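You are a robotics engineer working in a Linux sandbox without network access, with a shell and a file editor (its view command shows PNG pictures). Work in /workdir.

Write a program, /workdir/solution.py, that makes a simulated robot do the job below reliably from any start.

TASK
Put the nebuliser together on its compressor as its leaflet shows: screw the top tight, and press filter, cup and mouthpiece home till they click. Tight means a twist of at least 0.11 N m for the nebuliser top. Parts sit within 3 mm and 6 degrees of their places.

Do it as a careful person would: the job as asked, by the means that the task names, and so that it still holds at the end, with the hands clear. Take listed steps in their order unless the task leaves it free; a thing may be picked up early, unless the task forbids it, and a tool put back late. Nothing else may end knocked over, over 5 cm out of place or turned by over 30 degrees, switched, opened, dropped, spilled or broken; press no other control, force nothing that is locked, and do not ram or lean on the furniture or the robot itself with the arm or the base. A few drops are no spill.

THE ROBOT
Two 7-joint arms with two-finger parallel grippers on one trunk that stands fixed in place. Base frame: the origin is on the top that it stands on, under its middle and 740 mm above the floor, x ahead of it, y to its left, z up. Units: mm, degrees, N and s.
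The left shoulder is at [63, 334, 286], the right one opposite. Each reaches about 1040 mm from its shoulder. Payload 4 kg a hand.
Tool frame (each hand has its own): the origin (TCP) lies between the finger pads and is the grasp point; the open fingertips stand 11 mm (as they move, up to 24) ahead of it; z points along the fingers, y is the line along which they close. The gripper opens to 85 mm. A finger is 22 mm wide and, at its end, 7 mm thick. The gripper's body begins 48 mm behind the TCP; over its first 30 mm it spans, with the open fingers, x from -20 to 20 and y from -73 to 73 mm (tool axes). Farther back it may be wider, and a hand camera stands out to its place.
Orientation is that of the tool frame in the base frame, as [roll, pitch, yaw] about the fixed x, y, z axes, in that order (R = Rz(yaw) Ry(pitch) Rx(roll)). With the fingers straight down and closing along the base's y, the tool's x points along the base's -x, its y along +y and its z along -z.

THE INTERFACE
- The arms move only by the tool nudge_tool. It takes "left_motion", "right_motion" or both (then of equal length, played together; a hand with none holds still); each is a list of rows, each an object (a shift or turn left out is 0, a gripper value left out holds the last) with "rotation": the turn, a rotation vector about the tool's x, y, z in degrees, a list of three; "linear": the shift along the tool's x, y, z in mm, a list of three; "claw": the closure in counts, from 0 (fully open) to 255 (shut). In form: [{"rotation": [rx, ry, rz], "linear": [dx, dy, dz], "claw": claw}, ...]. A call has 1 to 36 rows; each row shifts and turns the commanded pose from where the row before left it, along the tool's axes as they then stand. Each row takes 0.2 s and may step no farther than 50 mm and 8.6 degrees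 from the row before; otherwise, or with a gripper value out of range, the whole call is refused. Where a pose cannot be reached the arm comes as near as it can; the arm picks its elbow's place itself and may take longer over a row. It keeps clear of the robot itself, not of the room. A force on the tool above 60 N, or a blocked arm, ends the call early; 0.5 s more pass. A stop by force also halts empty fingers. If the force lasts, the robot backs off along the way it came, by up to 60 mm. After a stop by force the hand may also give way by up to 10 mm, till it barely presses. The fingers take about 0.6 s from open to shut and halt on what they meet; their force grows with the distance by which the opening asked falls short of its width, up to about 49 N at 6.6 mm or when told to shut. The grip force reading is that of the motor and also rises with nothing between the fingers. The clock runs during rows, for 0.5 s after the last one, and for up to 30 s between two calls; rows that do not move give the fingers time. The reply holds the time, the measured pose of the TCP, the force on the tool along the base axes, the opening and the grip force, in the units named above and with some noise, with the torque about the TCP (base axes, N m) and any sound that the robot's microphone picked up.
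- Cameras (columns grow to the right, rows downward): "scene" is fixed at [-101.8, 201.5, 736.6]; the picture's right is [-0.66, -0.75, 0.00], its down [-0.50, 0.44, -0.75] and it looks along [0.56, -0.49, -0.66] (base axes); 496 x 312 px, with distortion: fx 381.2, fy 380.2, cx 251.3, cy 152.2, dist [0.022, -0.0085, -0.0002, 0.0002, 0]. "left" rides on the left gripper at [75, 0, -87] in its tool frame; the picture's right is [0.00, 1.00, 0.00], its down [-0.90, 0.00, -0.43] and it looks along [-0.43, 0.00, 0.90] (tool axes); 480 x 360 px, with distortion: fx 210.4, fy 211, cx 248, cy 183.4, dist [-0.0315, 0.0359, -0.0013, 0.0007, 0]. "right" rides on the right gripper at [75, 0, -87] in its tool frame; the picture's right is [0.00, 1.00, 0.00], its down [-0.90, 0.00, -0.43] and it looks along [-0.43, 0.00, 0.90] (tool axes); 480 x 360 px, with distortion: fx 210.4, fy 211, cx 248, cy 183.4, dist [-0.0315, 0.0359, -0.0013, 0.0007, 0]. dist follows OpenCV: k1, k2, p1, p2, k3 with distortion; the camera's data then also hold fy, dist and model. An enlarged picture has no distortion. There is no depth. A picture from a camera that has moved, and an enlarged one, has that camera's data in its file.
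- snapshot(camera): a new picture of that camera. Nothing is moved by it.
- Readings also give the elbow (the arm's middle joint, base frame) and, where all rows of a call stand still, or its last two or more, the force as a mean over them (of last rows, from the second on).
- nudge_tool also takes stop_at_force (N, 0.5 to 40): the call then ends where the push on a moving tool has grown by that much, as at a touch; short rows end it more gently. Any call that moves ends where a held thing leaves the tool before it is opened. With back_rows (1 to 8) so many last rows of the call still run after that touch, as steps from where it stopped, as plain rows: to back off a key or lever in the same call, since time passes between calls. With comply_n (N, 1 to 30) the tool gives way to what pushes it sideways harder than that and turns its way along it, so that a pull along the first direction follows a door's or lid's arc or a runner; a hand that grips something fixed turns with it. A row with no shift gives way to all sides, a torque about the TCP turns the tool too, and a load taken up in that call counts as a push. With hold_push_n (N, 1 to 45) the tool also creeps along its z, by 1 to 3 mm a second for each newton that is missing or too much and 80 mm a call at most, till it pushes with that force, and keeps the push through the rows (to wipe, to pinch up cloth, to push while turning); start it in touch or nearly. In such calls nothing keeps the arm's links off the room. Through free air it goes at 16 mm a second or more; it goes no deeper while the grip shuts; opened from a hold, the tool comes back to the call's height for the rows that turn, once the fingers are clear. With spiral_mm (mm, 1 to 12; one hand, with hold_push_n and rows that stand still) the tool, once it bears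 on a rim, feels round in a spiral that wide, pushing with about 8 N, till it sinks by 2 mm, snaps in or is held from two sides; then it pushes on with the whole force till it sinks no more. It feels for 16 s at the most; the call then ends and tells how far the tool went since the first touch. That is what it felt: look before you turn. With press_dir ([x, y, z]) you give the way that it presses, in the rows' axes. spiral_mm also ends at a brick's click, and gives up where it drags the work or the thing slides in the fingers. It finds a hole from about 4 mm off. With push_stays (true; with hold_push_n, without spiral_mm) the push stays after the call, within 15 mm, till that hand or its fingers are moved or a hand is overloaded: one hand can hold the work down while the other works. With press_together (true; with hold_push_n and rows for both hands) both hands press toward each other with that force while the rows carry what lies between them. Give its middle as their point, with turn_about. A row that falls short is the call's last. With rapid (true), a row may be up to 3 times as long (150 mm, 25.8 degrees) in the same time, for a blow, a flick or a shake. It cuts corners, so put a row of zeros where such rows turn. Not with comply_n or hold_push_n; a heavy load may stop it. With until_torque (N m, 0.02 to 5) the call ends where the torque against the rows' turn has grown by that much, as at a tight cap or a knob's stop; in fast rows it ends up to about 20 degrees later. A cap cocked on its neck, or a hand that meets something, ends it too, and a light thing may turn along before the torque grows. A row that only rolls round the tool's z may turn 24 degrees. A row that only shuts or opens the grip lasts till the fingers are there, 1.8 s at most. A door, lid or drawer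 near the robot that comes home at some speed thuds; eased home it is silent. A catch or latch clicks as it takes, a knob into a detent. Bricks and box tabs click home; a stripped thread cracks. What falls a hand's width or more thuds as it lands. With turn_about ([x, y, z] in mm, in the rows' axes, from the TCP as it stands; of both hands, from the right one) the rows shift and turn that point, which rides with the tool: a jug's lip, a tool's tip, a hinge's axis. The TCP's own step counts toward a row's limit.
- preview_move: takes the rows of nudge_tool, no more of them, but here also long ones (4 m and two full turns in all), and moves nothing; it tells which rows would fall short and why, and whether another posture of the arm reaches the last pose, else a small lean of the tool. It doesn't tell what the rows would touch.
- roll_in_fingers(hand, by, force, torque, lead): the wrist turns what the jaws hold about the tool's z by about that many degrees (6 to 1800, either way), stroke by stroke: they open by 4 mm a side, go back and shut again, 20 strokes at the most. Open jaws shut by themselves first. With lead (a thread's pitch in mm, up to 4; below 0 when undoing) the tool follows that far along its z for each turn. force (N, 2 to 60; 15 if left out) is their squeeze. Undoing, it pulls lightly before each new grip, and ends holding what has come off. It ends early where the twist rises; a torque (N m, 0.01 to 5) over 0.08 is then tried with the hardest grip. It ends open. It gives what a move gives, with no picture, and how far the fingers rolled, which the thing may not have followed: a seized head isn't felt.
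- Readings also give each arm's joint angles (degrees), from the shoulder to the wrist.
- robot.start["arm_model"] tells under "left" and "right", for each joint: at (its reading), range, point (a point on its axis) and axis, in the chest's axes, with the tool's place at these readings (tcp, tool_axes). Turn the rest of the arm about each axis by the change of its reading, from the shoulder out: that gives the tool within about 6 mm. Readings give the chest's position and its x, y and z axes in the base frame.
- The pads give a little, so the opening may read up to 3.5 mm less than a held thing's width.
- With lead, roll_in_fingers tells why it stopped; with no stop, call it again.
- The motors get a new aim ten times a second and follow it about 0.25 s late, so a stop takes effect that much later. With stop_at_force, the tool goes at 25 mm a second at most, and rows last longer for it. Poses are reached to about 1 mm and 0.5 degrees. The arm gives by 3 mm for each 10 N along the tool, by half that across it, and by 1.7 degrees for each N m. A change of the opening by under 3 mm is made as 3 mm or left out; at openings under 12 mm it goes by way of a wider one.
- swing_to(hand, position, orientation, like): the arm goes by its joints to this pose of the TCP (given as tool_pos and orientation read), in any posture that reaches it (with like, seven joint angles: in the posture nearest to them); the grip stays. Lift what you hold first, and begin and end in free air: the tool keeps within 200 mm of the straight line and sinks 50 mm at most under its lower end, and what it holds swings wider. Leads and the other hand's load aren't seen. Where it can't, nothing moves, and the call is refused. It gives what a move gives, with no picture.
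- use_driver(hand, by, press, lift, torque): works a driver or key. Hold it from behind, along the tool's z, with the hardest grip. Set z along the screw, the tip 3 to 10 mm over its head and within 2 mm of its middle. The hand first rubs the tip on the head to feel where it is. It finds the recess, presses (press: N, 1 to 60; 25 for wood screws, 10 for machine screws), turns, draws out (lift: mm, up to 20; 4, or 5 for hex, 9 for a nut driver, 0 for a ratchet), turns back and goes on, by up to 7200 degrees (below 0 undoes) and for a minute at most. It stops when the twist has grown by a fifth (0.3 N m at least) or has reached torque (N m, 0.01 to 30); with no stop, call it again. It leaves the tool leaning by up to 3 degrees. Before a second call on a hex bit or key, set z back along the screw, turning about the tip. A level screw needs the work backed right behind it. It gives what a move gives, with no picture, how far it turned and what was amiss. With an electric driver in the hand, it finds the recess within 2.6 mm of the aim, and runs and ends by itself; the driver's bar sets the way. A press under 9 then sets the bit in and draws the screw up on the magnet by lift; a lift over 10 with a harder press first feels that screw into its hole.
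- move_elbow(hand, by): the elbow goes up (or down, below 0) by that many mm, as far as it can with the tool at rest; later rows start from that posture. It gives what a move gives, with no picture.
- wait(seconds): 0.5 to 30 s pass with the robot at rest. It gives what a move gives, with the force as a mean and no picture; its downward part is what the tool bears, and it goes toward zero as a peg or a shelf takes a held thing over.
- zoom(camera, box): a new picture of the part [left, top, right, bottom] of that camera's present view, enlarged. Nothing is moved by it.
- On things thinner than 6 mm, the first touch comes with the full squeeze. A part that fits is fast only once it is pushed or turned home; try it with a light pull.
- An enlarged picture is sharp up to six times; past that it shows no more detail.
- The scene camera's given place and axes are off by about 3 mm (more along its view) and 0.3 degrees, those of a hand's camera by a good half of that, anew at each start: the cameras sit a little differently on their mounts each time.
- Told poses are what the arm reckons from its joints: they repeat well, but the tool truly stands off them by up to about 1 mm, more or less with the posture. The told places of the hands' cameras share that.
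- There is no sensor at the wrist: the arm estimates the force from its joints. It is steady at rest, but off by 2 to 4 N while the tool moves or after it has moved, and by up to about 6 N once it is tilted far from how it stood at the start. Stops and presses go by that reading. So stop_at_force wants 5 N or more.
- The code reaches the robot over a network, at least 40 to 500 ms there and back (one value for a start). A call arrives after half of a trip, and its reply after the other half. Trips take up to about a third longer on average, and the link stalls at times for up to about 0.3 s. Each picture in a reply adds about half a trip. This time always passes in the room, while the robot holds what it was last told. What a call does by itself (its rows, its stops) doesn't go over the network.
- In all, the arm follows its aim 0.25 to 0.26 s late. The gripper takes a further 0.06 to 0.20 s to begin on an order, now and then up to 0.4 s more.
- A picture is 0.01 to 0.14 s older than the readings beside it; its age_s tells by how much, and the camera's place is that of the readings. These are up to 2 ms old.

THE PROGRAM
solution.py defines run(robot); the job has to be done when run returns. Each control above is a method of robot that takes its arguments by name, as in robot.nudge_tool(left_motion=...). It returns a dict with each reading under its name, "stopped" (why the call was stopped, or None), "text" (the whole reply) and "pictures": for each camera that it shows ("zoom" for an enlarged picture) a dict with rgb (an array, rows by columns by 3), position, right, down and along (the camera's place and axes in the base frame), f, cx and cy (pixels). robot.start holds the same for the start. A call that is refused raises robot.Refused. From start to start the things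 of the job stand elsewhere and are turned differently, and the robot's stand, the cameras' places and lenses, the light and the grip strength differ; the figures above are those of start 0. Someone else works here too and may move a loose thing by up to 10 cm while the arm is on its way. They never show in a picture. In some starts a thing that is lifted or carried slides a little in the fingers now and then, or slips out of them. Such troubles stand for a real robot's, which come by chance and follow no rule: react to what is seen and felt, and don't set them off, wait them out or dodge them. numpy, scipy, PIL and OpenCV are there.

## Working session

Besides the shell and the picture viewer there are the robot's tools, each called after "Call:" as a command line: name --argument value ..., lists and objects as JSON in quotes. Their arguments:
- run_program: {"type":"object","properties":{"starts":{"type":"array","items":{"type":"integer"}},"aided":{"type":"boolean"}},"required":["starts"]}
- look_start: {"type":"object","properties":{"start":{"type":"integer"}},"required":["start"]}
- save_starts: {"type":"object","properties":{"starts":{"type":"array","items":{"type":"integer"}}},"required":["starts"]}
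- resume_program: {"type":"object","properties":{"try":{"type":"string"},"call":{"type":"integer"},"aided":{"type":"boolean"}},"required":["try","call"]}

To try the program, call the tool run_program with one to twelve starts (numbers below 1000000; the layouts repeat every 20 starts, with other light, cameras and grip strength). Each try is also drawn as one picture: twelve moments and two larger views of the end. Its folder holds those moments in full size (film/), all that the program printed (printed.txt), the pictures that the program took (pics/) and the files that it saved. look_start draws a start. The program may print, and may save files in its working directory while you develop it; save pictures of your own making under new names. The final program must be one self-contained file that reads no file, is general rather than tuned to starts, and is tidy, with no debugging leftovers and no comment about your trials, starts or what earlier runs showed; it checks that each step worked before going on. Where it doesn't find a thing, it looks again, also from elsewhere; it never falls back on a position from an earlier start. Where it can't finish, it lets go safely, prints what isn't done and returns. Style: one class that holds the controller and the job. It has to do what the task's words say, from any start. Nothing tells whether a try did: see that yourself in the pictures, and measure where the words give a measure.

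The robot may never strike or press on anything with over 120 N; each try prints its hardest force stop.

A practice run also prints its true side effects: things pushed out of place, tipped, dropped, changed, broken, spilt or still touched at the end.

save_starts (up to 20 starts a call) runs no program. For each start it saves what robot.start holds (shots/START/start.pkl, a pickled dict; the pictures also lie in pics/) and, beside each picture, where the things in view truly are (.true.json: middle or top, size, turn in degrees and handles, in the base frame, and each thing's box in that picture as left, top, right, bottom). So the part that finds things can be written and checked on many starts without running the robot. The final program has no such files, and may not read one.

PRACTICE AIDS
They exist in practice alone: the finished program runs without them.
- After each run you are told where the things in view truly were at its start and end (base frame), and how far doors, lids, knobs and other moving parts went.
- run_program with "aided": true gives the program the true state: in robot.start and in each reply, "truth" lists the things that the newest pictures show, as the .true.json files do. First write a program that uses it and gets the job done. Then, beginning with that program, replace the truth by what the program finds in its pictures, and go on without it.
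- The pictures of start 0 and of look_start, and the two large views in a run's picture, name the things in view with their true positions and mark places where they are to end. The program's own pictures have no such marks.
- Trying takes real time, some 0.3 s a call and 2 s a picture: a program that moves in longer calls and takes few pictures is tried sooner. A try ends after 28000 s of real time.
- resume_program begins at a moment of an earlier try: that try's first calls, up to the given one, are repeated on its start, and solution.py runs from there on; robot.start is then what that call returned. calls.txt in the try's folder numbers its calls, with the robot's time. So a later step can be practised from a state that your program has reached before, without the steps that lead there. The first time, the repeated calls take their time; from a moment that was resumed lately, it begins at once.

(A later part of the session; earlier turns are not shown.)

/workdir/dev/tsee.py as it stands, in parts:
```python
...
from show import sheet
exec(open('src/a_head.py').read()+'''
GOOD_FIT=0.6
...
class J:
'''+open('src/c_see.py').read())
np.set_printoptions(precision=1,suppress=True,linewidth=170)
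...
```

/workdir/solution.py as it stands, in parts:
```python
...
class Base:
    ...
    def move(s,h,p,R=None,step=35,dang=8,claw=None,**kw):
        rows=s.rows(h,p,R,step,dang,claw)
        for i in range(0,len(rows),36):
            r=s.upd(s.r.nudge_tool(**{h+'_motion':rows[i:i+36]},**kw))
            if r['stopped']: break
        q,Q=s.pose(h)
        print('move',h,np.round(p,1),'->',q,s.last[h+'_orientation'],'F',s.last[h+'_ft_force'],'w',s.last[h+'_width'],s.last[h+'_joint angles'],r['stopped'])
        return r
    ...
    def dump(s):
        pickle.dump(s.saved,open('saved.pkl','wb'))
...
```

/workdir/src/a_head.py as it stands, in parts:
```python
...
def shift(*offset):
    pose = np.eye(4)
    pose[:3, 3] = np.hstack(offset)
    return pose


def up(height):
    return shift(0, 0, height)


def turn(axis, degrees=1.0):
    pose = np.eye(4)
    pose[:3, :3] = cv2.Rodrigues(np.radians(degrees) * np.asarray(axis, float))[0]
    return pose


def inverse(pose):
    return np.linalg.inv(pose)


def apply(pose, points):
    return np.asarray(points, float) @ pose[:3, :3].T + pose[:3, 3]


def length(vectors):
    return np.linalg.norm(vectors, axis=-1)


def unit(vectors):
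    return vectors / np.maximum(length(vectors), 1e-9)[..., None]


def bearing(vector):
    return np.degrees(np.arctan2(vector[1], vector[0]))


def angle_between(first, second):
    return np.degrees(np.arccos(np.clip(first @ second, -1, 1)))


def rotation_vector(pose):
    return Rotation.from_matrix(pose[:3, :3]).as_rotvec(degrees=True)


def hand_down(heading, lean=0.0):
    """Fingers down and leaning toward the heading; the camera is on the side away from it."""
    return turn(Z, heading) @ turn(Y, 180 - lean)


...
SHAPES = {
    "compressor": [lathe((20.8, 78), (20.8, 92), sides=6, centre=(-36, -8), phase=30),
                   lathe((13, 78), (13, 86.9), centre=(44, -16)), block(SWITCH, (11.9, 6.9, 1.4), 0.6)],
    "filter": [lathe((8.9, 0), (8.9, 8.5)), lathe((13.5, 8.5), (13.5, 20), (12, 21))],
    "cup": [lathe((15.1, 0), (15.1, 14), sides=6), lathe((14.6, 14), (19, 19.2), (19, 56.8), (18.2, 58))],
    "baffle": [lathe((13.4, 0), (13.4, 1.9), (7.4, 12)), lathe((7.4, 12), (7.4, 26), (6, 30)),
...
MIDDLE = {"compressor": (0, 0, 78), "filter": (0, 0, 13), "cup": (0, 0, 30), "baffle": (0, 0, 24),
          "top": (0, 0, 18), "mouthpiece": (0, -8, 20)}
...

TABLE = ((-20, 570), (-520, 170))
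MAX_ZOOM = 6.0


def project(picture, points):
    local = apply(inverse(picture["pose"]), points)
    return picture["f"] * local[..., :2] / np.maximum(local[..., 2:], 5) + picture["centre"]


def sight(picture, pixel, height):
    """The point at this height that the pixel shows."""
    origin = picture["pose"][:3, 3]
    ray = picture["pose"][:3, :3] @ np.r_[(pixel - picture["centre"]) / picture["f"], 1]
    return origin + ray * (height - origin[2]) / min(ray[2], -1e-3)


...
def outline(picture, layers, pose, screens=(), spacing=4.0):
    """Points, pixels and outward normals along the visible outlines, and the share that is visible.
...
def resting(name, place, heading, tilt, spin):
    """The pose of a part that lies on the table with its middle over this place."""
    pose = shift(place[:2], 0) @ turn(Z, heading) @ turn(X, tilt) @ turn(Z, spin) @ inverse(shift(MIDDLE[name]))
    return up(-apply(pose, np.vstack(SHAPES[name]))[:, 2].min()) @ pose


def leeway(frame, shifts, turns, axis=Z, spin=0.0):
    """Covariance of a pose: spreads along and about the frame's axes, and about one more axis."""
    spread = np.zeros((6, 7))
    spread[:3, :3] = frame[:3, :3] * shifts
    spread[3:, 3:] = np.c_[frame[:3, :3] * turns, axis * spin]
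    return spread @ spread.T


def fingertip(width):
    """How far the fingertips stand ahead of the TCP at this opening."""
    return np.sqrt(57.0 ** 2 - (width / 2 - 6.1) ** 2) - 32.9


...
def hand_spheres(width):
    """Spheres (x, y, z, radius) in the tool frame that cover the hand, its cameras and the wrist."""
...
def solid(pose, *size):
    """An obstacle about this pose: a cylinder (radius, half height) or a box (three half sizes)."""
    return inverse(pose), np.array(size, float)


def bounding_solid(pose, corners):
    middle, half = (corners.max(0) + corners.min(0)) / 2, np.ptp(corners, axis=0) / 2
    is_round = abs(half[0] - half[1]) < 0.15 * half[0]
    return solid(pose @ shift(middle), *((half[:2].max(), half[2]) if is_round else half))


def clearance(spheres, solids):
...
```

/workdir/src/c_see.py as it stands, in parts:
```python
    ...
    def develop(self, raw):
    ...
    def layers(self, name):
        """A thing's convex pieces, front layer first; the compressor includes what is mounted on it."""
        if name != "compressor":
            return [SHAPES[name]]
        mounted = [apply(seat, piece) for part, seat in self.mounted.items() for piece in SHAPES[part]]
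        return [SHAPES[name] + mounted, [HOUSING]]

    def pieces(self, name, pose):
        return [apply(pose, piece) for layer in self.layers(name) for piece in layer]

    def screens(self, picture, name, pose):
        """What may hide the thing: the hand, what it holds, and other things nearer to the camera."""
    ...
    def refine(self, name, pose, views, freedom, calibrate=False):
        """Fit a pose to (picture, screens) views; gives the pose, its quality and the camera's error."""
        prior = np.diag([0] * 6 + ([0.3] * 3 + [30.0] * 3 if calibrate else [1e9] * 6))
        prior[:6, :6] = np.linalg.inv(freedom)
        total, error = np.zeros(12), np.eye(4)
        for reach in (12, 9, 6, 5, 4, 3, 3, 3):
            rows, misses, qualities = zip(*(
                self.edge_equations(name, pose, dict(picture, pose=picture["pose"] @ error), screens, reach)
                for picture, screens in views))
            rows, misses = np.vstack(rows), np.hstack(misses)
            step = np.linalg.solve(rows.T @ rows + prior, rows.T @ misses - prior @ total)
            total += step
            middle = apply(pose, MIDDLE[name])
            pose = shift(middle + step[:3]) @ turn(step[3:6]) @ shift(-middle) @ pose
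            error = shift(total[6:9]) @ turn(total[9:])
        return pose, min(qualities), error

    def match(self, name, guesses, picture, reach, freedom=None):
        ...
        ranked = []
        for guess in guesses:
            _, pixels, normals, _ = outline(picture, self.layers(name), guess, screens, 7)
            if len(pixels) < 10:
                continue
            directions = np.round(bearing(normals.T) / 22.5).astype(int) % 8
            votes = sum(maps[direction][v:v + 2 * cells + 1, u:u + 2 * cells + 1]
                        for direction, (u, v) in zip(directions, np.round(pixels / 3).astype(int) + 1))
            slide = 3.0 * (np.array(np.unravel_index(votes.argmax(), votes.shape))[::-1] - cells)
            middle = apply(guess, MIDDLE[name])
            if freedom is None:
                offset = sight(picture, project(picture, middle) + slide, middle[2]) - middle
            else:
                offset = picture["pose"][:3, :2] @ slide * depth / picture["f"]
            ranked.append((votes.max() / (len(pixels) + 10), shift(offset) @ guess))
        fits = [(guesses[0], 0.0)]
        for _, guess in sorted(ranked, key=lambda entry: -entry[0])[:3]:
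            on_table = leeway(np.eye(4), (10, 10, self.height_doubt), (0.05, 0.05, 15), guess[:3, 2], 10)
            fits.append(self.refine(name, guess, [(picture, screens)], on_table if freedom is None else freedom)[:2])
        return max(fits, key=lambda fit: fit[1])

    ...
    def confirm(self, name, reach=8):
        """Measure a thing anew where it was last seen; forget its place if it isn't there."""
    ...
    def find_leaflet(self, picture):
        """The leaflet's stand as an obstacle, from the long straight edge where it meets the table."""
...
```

View /workdir/view/a.png

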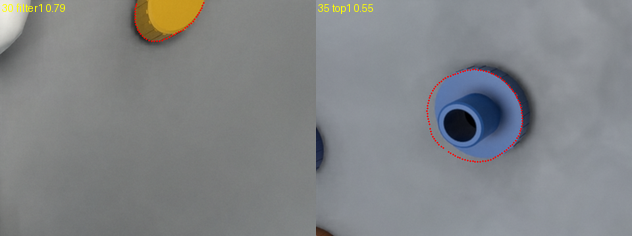

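```bash
cd /workdir; python3 - <<'E'
s=open('src/c_see.py').read()
a=s.index("            slide = 3.0"); b=s.index("        fits = [(guesses[0], 0.0)]")
s=s[:a]+'''            peaks = np.argwhere((votes == cv2.dilate(votes, np.ones((3, 3)))) & (votes > 0.7 * votes.max()))
            ranked += [(votes[v, u] / (len(pixels) + 10), guess, 3.0 * (np.array([u, v]) - cells)) for v, u in peaks]
'''+s[b:]
s=s.replace('''        for _, guess in sorted(ranked, key=lambda entry: -entry[0])[:3]:
''','''        for _, guess, slide in sorted(ranked, key=lambda entry: -entry[0])[:4]:
            middle = apply(guess, MIDDLE[name])
            if freedom is None:
                guess = shift(sight(picture, project(picture, middle) + slide, middle[2]) - middle) @ guess
            else:
                guess = shift(picture["pose"][:3, :2] @ slide * depth / picture["f"]) @ guess
''')
open('src/c_see.py','w').write(s)
s=open('src/a_head.py').read()
s=s.replace('''TABLE = ((-20, 570), (-520, 170))
MAX_ZOOM = 6.0
''','''# seat: its pose on the compressor; entry: its way from first contact to the seat; period: the turn
# after which it fits again (0 if round); pitch: how far off its axis the hand may be to mount it;
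# grips: (point on the part, width, how far the fingertips pass the point, spins that are possible).
PARTS = {
    "filter": {"seat": shift(44, -16, 78.5), "entry": 9, "period": 0, "pitch": 0,
               "grips": [((0, 0, 14.5), 27, 7, None)]},
    "cup": {"seat": shift(-36, -8, 78) @ turn(Z, 30), "entry": 14, "period": 60, "pitch": 50,
            "grips": [((0, 0, 39), 38, 9, None)]},
    "baffle": {"seat": shift(-36, -8, 98), "entry": 38, "period": 0, "pitch": 0,
               "grips": [((0, 0, 48), 12, 7, None)]},
    "top": {"seat": shift(-36, -8, 124), "entry": 12, "period": 0, "pitch": 0,
            "grips": [((0, 0, 9), 45, 6, None)]},
    "mouthpiece": {"seat": shift(-36, -8, 145), "entry": 25, "period": 360, "pitch": 50,
                   "grips": [((0, 0, 20), 29, 9, (90, 270)), ((0, -13.6, 25), 56, 7, (0, 180))]},
}

TABLE = ((-20, 570), (-520, 170))
SURROUNDINGS = [(shift(0, 0, 0), (72, 45, 130)), (shift(-40, 20, 0), (60, 45, 1000)),
                (shift(850, 0, 0), (200, 1500, 1500)), (shift(0, 480, 0), (1500, 200, 1500)),
                (shift(0, 330, 0), (1500, 200, 90))]
LEFT_PARK = shift(330, 380, 400) @ hand_down(70)
LOOKOUTS = [shift(400, -200, 320) @ hand_down(180), shift(230, -110, 290) @ hand_down(180),
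            shift(290, -360, 290) @ hand_down(180), shift(330, 0, 310) @ hand_down(200),
            shift(400, -350, 310) @ hand_down(120), shift(170, -130, 250) @ hand_down(240)]
MAX_ZOOM = 6.0
GOOD_FIT = 0.68
''')
open('src/a_head.py','w').write(s)
E
cat > src/b_ctl.py <<'E'
class NebuliserJob:
    """The right arm does the work; the left one waits out of its way."""

    def __init__(self, robot):
        self.robot = robot
        self.reading = dict(robot.start)
        self.random = np.random.default_rng(0)
        self.arms = {hand: self.measure_arm(hand) for hand in ("left", "right")}
        self.aim = self.tool()
        self.camera_error = np.eye(4)
        self.height_doubt = 1.0
        self.lens = self.develop(robot.start["pictures"]["right"])
        self.mount = inverse(self.tool()) @ self.lens["pose"]
        foot = shift(self.arms["right"]["shoulder"][:2], 0)
        self.fixtures = [solid(pose, *size) for pose, size in SURROUNDINGS]
        self.fixtures += [solid(foot, 52, 200), solid(foot @ up(270), 75, 80)]
        self.clutter = []
        self.places = {}
        self.mounted = {}
        self.held = None
        self.hold = None
        self.hold_width = 0.0
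        self.clicks = 0

    # ------------------------------------------------------------------ the arm

    def order(self, control, **arguments):
        reply = getattr(self.robot, control)(**arguments)
        self.reading.update(reply)
        self.clicks += "click" in reply["text"]
        return reply

    def tool(self):
        pose = shift(self.reading["right_tool_pos"])
        pose[:3, :3] = Rotation.from_euler("xyz", self.reading["right_orientation"], degrees=True).as_matrix()
        return pose

    def width(self):
        return self.reading["right_width"]

    def force(self):
        return np.array(self.reading["right_ft_force"])

    def chain(self, joints, hand="right"):
        """How each link is moved from the arm model's posture, and last the pose of the tool."""
        model, chest = self.reading["arm_model"][hand], shift(self.reading["chest position"])
        links = [chest]
        for angle, start, point, axis in zip(joints, model["at"], np.array(model["point"]), model["axis"]):
            joint = turn(axis, angle - start)
            joint[:3, 3] = point - joint[:3, :3] @ point
            links.append(links[-1] @ joint)
        tool = shift(model["tcp"])
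        tool[:3, :3] = np.transpose(model["tool_axes"])
        return links[1:] + [links[-1] @ tool]

    def measure_arm(self, hand):
        """Link lengths and senses of the joints, taken from the arm standing straight up."""
        model = self.reading["arm_model"][hand]
        *links, tool = self.chain(np.zeros(7), hand)
        points = np.array([apply(link, point) for link, point in zip(links, model["point"])])
        senses = [np.sign((link[:3, :3] @ axis).sum()) for link, axis in zip(links, model["axis"])]
        return {"shoulder": np.r_[points[0, :2], points[1, 2]], "lengths": np.diff([*points[1::2, 2], tool[2, 3]]),
                "senses": np.array(senses), "flange": tool[:3, :3], "range": np.array(model["range"])}

    def joints(self, pose, hand="right"):
        """Joint angles for a tool pose with the elbow up, or None if it isn't well within reach."""
        arm = self.arms[hand]
        upper, fore, wrist = arm["lengths"]
        reach = pose[:3, 3] - wrist * pose[:3, 2] - arm["shoulder"]
        cosine = (reach @ reach - upper ** 2 - fore ** 2) / (2 * upper * fore)
        if abs(cosine) > 0.95:
            return None
        elbow = np.degrees(np.arccos(cosine))
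        shoulder = angle_between(unit(reach), Z) - bearing((upper + fore * cosine, fore * np.sqrt(1 - cosine ** 2)))
        rest = (turn(Z, bearing(reach)) @ turn(Y, shoulder + elbow))[:3, :3].T @ pose[:3, :3] @ arm["flange"].T
        joints = arm["senses"] * (bearing(reach), shoulder, 0, elbow, bearing(rest[:, 2]),
                                  angle_between(rest[:, 2], Z), bearing(rest[2] * (-1, 1, 1)))
        within = (joints > arm["range"][:, 0] + 3).all() and (joints < arm["range"][:, 1] - 3).all()
        return joints if within and abs(joints[5]) > 10 and abs(joints[0]) < 125 else None

    def swing(self, pose, hand="right"):
        angles = Rotation.from_matrix(pose[:3, :3]).as_euler("xyz", degrees=True)
        reply = self.order("swing_to", hand=hand, position=pose[:3, 3].tolist(), orientation=angles.tolist(),
                           like=self.joints(pose, hand).tolist())
        if hand == "right":
            self.aim = self.tool() if reply["stopped"] else pose
        if reply["stopped"]:
            raise RuntimeError(f"the {hand} arm was stopped on its way")

    def glide(self, pose, stride=20.0, twist=8.0, settle=1, **options):
        """Move the tool along a straight line, by so many mm and degrees a row."""
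        motion = inverse(self.aim) @ pose
        spin = rotation_vector(motion)
        count = int(np.clip(np.ceil(max(length(motion[:3, 3]) / stride, length(spin) / twist)), 1, 36 - settle))
        rows = [{"linear": (turn(spin, -index / count) @ motion[:, 3] / count)[:3].tolist(),
                 "rotation": (spin / count).tolist()} for index in range(count)]
        reply = self.order("nudge_tool", right_motion=rows + [{}] * settle, **options)
        self.aim = self.tool() if reply["stopped"] or "hold_push_n" in options else pose
        return reply

    def jaws(self, width):
        claw = np.interp(width, (0, 24.8, 38.9, 52.2, 64.8, 85), (255, 180, 140, 100, 60, 0))
        self.order("nudge_tool", right_motion=[{"claw": int(round(claw))}])

E
cat > src/d_plan.py <<'E'
    # ------------------------------------------------------------------ planning

    def obstacles(self, *ignored):
        solids = self.fixtures + self.clutter
        for name, place in self.places.items():
            if name not in ignored:
                solids += [bounding_solid(place, piece) for layer in self.layers(name) for piece in layer]
        return solids

    def room(self, tools, width, solids, load=()):
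        """How near the hand and its load (points in the tool frame) come to the solids, and to the table."""
        spheres = np.vstack([hand_spheres(width), *(np.r_[point, 0] for point in load)])
        spheres = np.vstack([np.c_[apply(tool, spheres[:, :3]), spheres[:, 3]] for tool in tools])
        return clearance(spheres, solids), (spheres[:, 2] - spheres[:, 3]).min()

    def route(self, goal):
        """Poses through which the arm can swing to the goal untouched, as low as there is room."""
        start, solids = self.tool(), self.obstacles()
        load = np.vstack(self.pieces(self.held, self.hold))[::5] if self.held else ()
        margin = min(15, *self.room([start, goal], self.width(), solids, load)) - 2
        detours = [[]]
        for height in (120, 170, 230, 300):
            ends = [up(height - pose[2, 3]) @ pose for pose in (start, goal) if pose[2, 3] < height - 15]
            detours += [[end] for end in ends] + [ends]
        detours += [detour[:cut] + [LOOKOUTS[0]] + detour[cut:] for detour in detours for cut in (0, 1)]
        for detour in detours:
            postures = [self.reading["right_joint angles"]] + [self.joints(pose) for pose in detour + [goal]]
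            if all(posture is not None for posture in postures):
                steps = np.vstack([np.linspace(a, b, int(np.abs(b - a).max() / 3) + 3)
                                   for a, b in itertools.pairwise(postures)])
                if min(self.room([self.chain(step)[-1] for step in steps], self.width(), solids, load)) > margin:
                    return detour + [goal]
        raise RuntimeError("there is no free way for the arm")

    def travel(self, goal):
        for pose in self.route(goal):
            self.swing(pose)

    def effort(self, tool, hover, width, solids):
        """How awkward it is to work at this pose, coming from hover; infinite if it can't be done."""
        postures = [self.joints(tool), self.joints(hover)]
        if any(posture is None for posture in postures) or np.ptp(postures, axis=0).max() > 45:
            return np.inf
        free, floor = self.room([tool, (tool + hover) / 2, hover], width + JAW_PLAY, solids)
        if free < 3 or floor < 1.2:
            return np.inf
        extreme = np.abs(postures).max(0)
        strain = np.maximum(extreme - (90, 90, 0, 136, 110, 105, 130), 0).sum()
        lean = angle_between(tool[:3, 2], -Z)
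        return 60 / min(free, 25) + lean ** 2 / 200 + 30 * abs(tool[2, 1]) + strain / 3 + extreme[6] / 40

    def grasps(self, name, place):
        """All ways to take a part that lies so: (effort, tool pose in the part's frame, width, pitch)."""
        level = bearing(place[2, :3]) if abs(place[2, 2]) < 0.99 else -bearing(place[:, 0])
        ways = []
        for point, width, depth, spins in PARTS[name]["grips"]:
            for spin, pitch in itertools.product(spins or level + np.arange(0, 360, 15), range(-180, 180, 5)):
                if pitch % 10 == 0 or abs(pitch) in (45, 135):
                    ways.append((shift(point) @ hand_down(spin, pitch) @ up(depth - fingertip(width)), width, abs(pitch)))
        if abs(place[2, 2]) < 0.1:
            width = np.vstack(SHAPES[name])[:, 2].max()
            for spin, side in itertools.product(level + np.arange(0, 360, 10), (-90, 90)):
                ways.append((up(width / 2) @ turn(Z, spin) @ turn(X, side) @ up(9 - fingertip(width)), width, np.inf))
        solids, grasps = self.obstacles(name), []
        for grasp, width, pitch in ways:
            tool = place @ grasp
            if tool[2, 2] < -0.55 and abs(tool[2, 1]) < 0.3:
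                effort = self.effort(tool, tool @ up(-HOVER), width, solids) + 10 * np.isinf(pitch)
                if np.isfinite(effort):
                    grasps.append((effort + self.whim * self.random.random(), grasp, width, pitch))
        return sorted(grasps, key=lambda grasp: grasp[0])

    def best_seat(self, name, grasp, width):
        """(effort, pose on the compressor) of the handiest among a part's equally good seats."""
        part, solids, seats = PARTS[name], self.obstacles(name), []
        for yaw in range(0, 360, part["period"] or 15):
            seat = part["seat"] @ turn(Z, yaw)
            tool = self.places["compressor"] @ seat @ grasp
            seats.append((self.effort(up(3) @ tool, up(part["entry"] + HOVER / 2) @ tool, width, solids), seat))
        return min(seats, key=lambda seat: seat[0])

    def mounting_grasp(self, name, grasps):
        """The best of these grasps with which the part can go straight to its seat, or None."""
        usable = [grasp for grasp in grasps if grasp[3] <= PARTS[name]["pitch"]][:8]
        efforts = [effort + pitch ** 2 / 200 + self.best_seat(name, grasp, width)[0] for effort, grasp, width, pitch in usable]
        return usable[int(np.argmin(efforts))] if np.isfinite(efforts).any() else None

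    def free_spots(self, name):
        """Places on the table with room around them and in easy reach, best first."""
        solids, shoulder = self.obstacles(name), self.arms["right"]["shoulder"]

        def merit(spot):
            free = clearance(np.array([[*spot, 10, 0], [*spot, 100, 20]]), solids)
            return (min(free, 90) + min(length(spot - shoulder[:2]) - 275, 0)
                    - 0.04 * length(spot - self.places[name][:2, 3]))

        spots = []
        for spot in sorted(np.mgrid[140:461:20, -340:21:20].reshape(2, -1).T, key=merit, reverse=True):
            if all(length(spot - other) > 55 for other in spots) and clearance(np.array([[*spot, 10, 0]]), solids) > 45:
                spots.append(spot)
        return spots[:6]

    def stopovers(self, name, grasps):
        """Ways to take a part and lay it down anew, easiest first: (effort, grasp, its new place)."""
        place, solids, moves = self.places[name], self.obstacles(name), []
        kinds = {}
        for grasp in grasps:
            kinds.setdefault((grasp[3], *np.round((place @ grasp[1])[2, :2], 1)), grasp)
        for rank, spot in enumerate(self.free_spots(name)):
            for tilt, spin in PARTS[name]["stopovers"]:
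                for grasp in kinds.values():
                    spins = (spin,) if spin is not None else bearing(grasp[1][:, 2 if np.isinf(grasp[3]) else 0]) * -1 + np.array([-90, 90])
                    for heading, roll in itertools.product(range(0, 360, 30), spins):
                        target = resting(name, spot, heading, tilt, roll)
                        tool = target @ grasp[1]
                        if tool[2, 2] < -0.55:
                            effort = self.effort(tool, up(HOVER / 2) @ tool, grasp[2], solids)
                            moves.append((grasp[0] + effort + 2 * rank, grasp, target))
        return sorted((move for move in moves if np.isfinite(move[0])), key=lambda move: move[0])

E
cat > src/e_job.py <<'E'
    # ------------------------------------------------------------------ handling

    def survey(self, wanted):
        """Look the table over, from more places if need be, until the wanted things are found."""
        loose = [name for name in SHAPES if name not in self.mounted and name != self.held]
        unseen = list(loose)
        for lookout in LOOKOUTS:
            self.travel(lookout)
            unseen = [name for name in unseen if name not in self.places or not self.confirm(name)]
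            picture = self.picture() if unseen else None
            for name in sorted(unseen, key=lambda name: name in ("cup", "mouthpiece")):
                for spot in self.spots(picture, name):
                    pose, quality = self.identify(name, spot)
                    if quality > GOOD_FIT:
                        self.places[name] = pose
                        unseen.remove(name)
                        break
            if not unseen:
                return
        missing = [name for name in unseen if name in wanted]
        if missing:
            raise RuntimeError(f"the {missing[0]} is nowhere to be seen")

    def calibrate(self):
        """Find how the hand camera sits on its mount from three views of the compressor."""
        place, views = self.places["compressor"], []
        middle = apply(place, MIDDLE["compressor"])
        facing = bearing(self.arms["right"]["shoulder"] - middle)
        for heading, height in ((facing - 85, 200), (facing + 85, 200), (facing, 290)):
            self.travel(shift(middle[:2], height) @ hand_down(heading) @ shift(-20, 0, 0))
            self.order("wait", seconds=0.5)
            picture = self.picture(middle, 170)
            views.append((picture, self.screens(picture, "compressor", place)))
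        freedom = leeway(np.eye(4), (10, 10, 0.05), (0.01, 0.01, 5))
        pose, quality, error = self.refine("compressor", place, views, freedom, calibrate=True)
        if quality < GOOD_FIT:
            raise RuntimeError("the views of the compressor don't agree")
        self.places["compressor"], self.camera_error, self.height_doubt = pose, self.camera_error @ error, 0.3

    def check_hold(self):
        """Measure how the part sits between the fingers."""
        name, tool = self.held, self.tool()
        pose = tool @ self.hold
        picture = self.picture(apply(pose, MIDDLE[name]), 85)
        pinch = up(fingertip(self.width()) - 8)
        guesses = [tool @ pinch @ turn(Y, tip) @ inverse(pinch) @ self.hold for tip in (0, -5, 5, -11, 11)]
        pose, quality = self.match(name, guesses, picture, 12, leeway(tool, (4, 0.5, 4), (0.7, 8, 0.7), pose[:3, 2], 4))
        if quality < GOOD_FIT:
            raise RuntimeError(f"the {name} is not in the hand")
        self.hold = inverse(tool) @ pose

    def pick(self, name, grasp, width):
        self.jaws(width + JAW_PLAY)
        self.travel(self.places[name] @ grasp @ up(-HOVER))
        if not self.confirm(name):
            raise RuntimeError(f"the {name} has been moved")
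        tool = self.places[name] @ grasp
        self.glide(tool @ up(-35))
        if self.glide(tool, stop_at_force=10)["stopped"]:
            raise RuntimeError(f"the hand met something on its way to the {name}")
        self.jaws(width - 5)
        self.held, self.hold = name, inverse(self.tool()) @ self.places.pop(name)
        self.glide(tool @ up(-HOVER / 2))
        self.check_hold()

E
cat > dev/dbg.py <<'E'

import pickle, time, base64, sys
from PIL import Image, ImageDraw
np.set_printoptions(precision=2, suppress=True, linewidth=170)
def P6(M): return np.r_[M[:3,3],rotation_vector(M)].round(2)
class Dbg(NebuliserJob):
    n=0; calls=0; whim=0
    def log(s,*a):
        with open('log.txt','a') as f: print(f"[{s.calls} {s.reading['clock']:.0f}s]",*a,file=f)
    def order(s,control,**kw):
        r=NebuliserJob.order(s,control,**kw); s.calls+=1
        ex=[l for l in r['text'].split('\n') if not l.startswith(('left','right_','chest','clock','right joints'))]
        R=s.reading; s.line=' '.join(map(str,[R['right_tool_pos'],R['right_orientation'],'F',R['right_ft_force'],'Tz',R['right_ft_torque'][2],'w',R['right_width'],R['right_gripper_force'],ex or '']))
        s.log(control[:5],{k:v for k,v in kw.items() if k not in('right_motion','position','orientation','like','hand')} or '',s.line); return r
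    def picture(s,*a):
        p=NebuliserJob.picture(s,*a); s.calls+=1; return p
    def draw(s,name,pose,q,picture,tag):
        im=picture['rgb'].copy()
        for a in outline(picture,s.layers(name),pose,s.screens(picture,name,pose))[1]: cv2.circle(im,(int(round(a[0])),int(round(a[1]))),1,(255,0,0),-1)
        Image.fromarray(im).save(f'm{s.calls:03d}_{name[:4]}_{tag}{q*100:.0f}.jpg',quality=88)
    def match(s,name,guesses,picture,*a,**k):
        pose,q=NebuliserJob.match(s,name,guesses,picture,*a,**k); s.lastpic=picture
        who=sys._getframe(1).f_code.co_name
        if who!='identify':
            s.draw(name,pose,q,picture,'h' if name==s.held else 'c')
            s.log('  FIT',who,name,f'q{q:.2f}',pose[:3,3].round(2),'moved',(apply(pose,MIDDLE[name])-apply(guesses[0],MIDDLE[name])).round(2),rotation_vector(inverse(guesses[0])@pose).round(1))
        return pose,q
    def identify(s,name,spot,*a):
        pose,q=NebuliserJob.identify(s,name,spot,*a); s.log('  ID',name,f'q{q:.2f}',apply(pose,MIDDLE[name]).round(1),f'tilt {angle_between(pose[:3,2],Z):.0f}')
        if q>0.5: s.draw(name,pose,q,s.lastpic,'i')
        return pose,q
    def truth(s,*names):
        r=s.robot.snapshot(camera='scene'); s.calls+=1
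        return [(t['name'].split()[-1],t['centre'],t['yaw'],t['tilt'],t['foot_top_z']) for t in r.get('truth',[]) if t['name'].split()[-1] in names]
    def save(s,tag=''):
        d={k:v for k,v in s.__dict__.items() if k not in('robot','lastpic')}; d['reading']={k:v for k,v in s.reading.items() if k!='pictures'}; d['lens']={k:v for k,v in s.lens.items() if k not in('rgb','tone')}
        pickle.dump(d,open(f'state{s.calls:03d}{tag}.pkl','wb'))
    @classmethod
    def load(c,robot,blob):
        s=c.__new__(c); s.__dict__.update(pickle.loads(base64.b64decode(blob))); s.robot=robot; return s
E
cat > dev/build.sh <<'E'
#!/bin/bash
# usage: build.sh script [state.pkl]
cd /workdir; cat src/[a-e]_*.py dev/dbg.py > solution.py
[ -n "$2" ] && echo "BLOB='$(base64 -w0 $2)'" >> solution.py || echo "BLOB=None" >> solution.py
cat $1 >> solution.py; python3 -c "import solution"
E
chmod +x dev/build.sh; sed -i 's/^GOOD_FIT = 0.68/GOOD_FIT = 0.68\nJAW_PLAY = 13.0\nHOVER = 70.0/' src/a_head.py
sed -i 's/for reach in (12, 9, 6, 5, 4, 3, 3, 3):/for reach in (24, 18, 14) * calibrate + (12, 9, 6, 5, 4, 3, 3, 3):/' src/c_see.py
cat > dev/x1.py <<'E'
def bring(j,name):
    g=j.mounting_grasp(name,j.grasps(name,j.places[name])); print(name,g[0],g[3])
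    j.pick(name,g[1],g[2]); seat=j.best_seat(name,inverse(j.hold),g[2])[1]; e=PARTS[name]['entry']
    T=lambda z:up(z)@j.places['compressor']@seat@inverse(j.hold)
    j.travel(T(e+35))
    while not j.confirm('compressor'):
        j.survey(['compressor']); seat=j.best_seat(name,inverse(j.hold),g[2])[1]; j.travel(T(e+35))
    j.check_hold(); j.glide(T(e+4),settle=2); j.confirm('compressor'); j.check_hold()
    return T,seat
def run(robot):
    j=Dbg(robot); j.swing(LEFT_PARK,'left'); j.swing(LOOKOUTS[0]); j.fixtures.append(j.find_leaflet(j.picture()))
    j.survey(SHAPES); j.calibrate(); print('cam',P6(j.camera_error)); j.survey(SHAPES); j.save()
    for name in ('filter','cup'):
        T,seat=bring(j,name); j.seat=seat; j.save(); j.jaws(0)
        for z in (PARTS[name]['entry']-3,3,0,-3,-6,-9,-12,-15,-18,-21):
            c=j.clicks; j.glide(T(z),stride=3,settle=2)
            print(z,(j.tool()[:3,3]-T(0)[:3,3]).round(1),j.line[j.line.index('F'):])
            if j.clicks>c: break
        j.glide(T(0)); j.jaws(j.width()+13); j.held=None; j.mounted[name]=seat; j.glide(T(50)); print(j.truth(name)); j.save()
        j.survey(SHAPES)
    j.save()
E
dev/build.sh dev/x1.py
```

```text
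(no output)
```

Call:
run_program --starts '[8]' --aided true

```text
start 8: the program crashed; ended at 75 s after 42 calls; force stops 0; side effects: none; picture: runs/010_start8/film.png
truly, at the start (base frame, mm): nebuliser compressor middle [413.0, -72.0, 46.0], turned 111.0 degrees; green baffle middle [192.0, 3.0, 28.0], turned 91.0 degrees; yellow air filter middle [290.0, -77.0, 11.0], turned 82.0 degrees; medicine cup middle [243.0, -206.0, 19.0], turned -61.0 degrees; nebuliser top middle [364.0, -302.0, 23.0], turned 52.0 degrees; white mouthpiece middle [138.0, -78.0, 13.0], turned 167.0 degrees; nebuliser leaflet middle [623.0, -189.0, 133.0], turned -90.0 degrees; yellow pot lid middle [400.0, 107.0, 6.0], turned -65.0 degrees; blue pot lid middle [323.0, 108.0, 6.0], turned -87.0 degrees; teal pot lid middle [469.0, 183.0, 6.0], turned -54.0 degrees; red pot lid middle [398.0, 182.0, 6.0], turned -76.0 degrees; purple pot lid middle [322.0, 181.0, 6.0], turned -98.0 degrees; orange pot lid middle [254.0, 109.0, 6.0], turned -109.0 degrees; green pot lid middle [256.0, 180.0, 6.0], turned -120.0 degrees
truly, at the end (base frame, mm): nebuliser compressor middle [413.0, -72.0, 46.0], turned 111.0 degrees; green baffle middle [192.0, 3.0, 28.0], turned 91.0 degrees; yellow air filter middle [338.0, -152.0, 11.0], turned 76.0 degrees; medicine cup middle [243.0, -206.0, 19.0], turned -61.0 degrees; nebuliser top middle [364.0, -302.0, 23.0], turned 52.0 degrees; white mouthpiece middle [138.0, -78.0, 13.0], turned 167.0 degrees; blue pot lid middle [323.0, 108.0, 6.0], turned -87.0 degrees; orange pot lid middle [254.0, 109.0, 6.0], turned -109.0 degrees; yellow pot lid middle [400.0, 107.0, 6.0], turned -65.0 degrees; green pot lid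 middle [256.0, 180.0, 6.0], turned -120.0 degrees; purple pot lid middle [322.0, 181.0, 6.0], turned -98.0 degrees; red pot lid middle [398.0, 182.0, 6.0], turned -76.0 degrees; teal pot lid middle [469.0, 183.0, 6.0], turned -54.0 degrees; nebuliser leaflet middle [623.0, -189.0, 133.0], turned -90.0 degrees; carousel base middle [358.0, 340.0, 41.0], turned -90.0 degrees; carousel leaflet middle [627.0, 380.0, 133.0], turned -90.0 degrees
cam [-0.44 -0.27  0.77 -0.2   0.01  0.02]
filter 2.8419097650948455 0
Traceback (most recent call last):
  File "solution.py", line 799, in run
    T,seat=bring(j,name); j.seat=seat; j.save(); j.jaws(0)
           ~~~~~^^^^^^^^
  File "solution.py", line 788, in bring
    j.pick(name,g[1],g[2]); seat=j.best_seat(name,inverse(j.hold),g[2])[1]; e=PARTS[name]['entry']
    ~~~~~~^^^^^^^^^^^^^^^^
  File "solution.py", line 743, in pick
    self.check_hold()
    ~~~~~~~~~~~~~~~^^
  File "solution.py", line 728, in check_hold
    raise RuntimeError(f"the {name} is not in the hand")
RuntimeError: the filter is not in the hand
```

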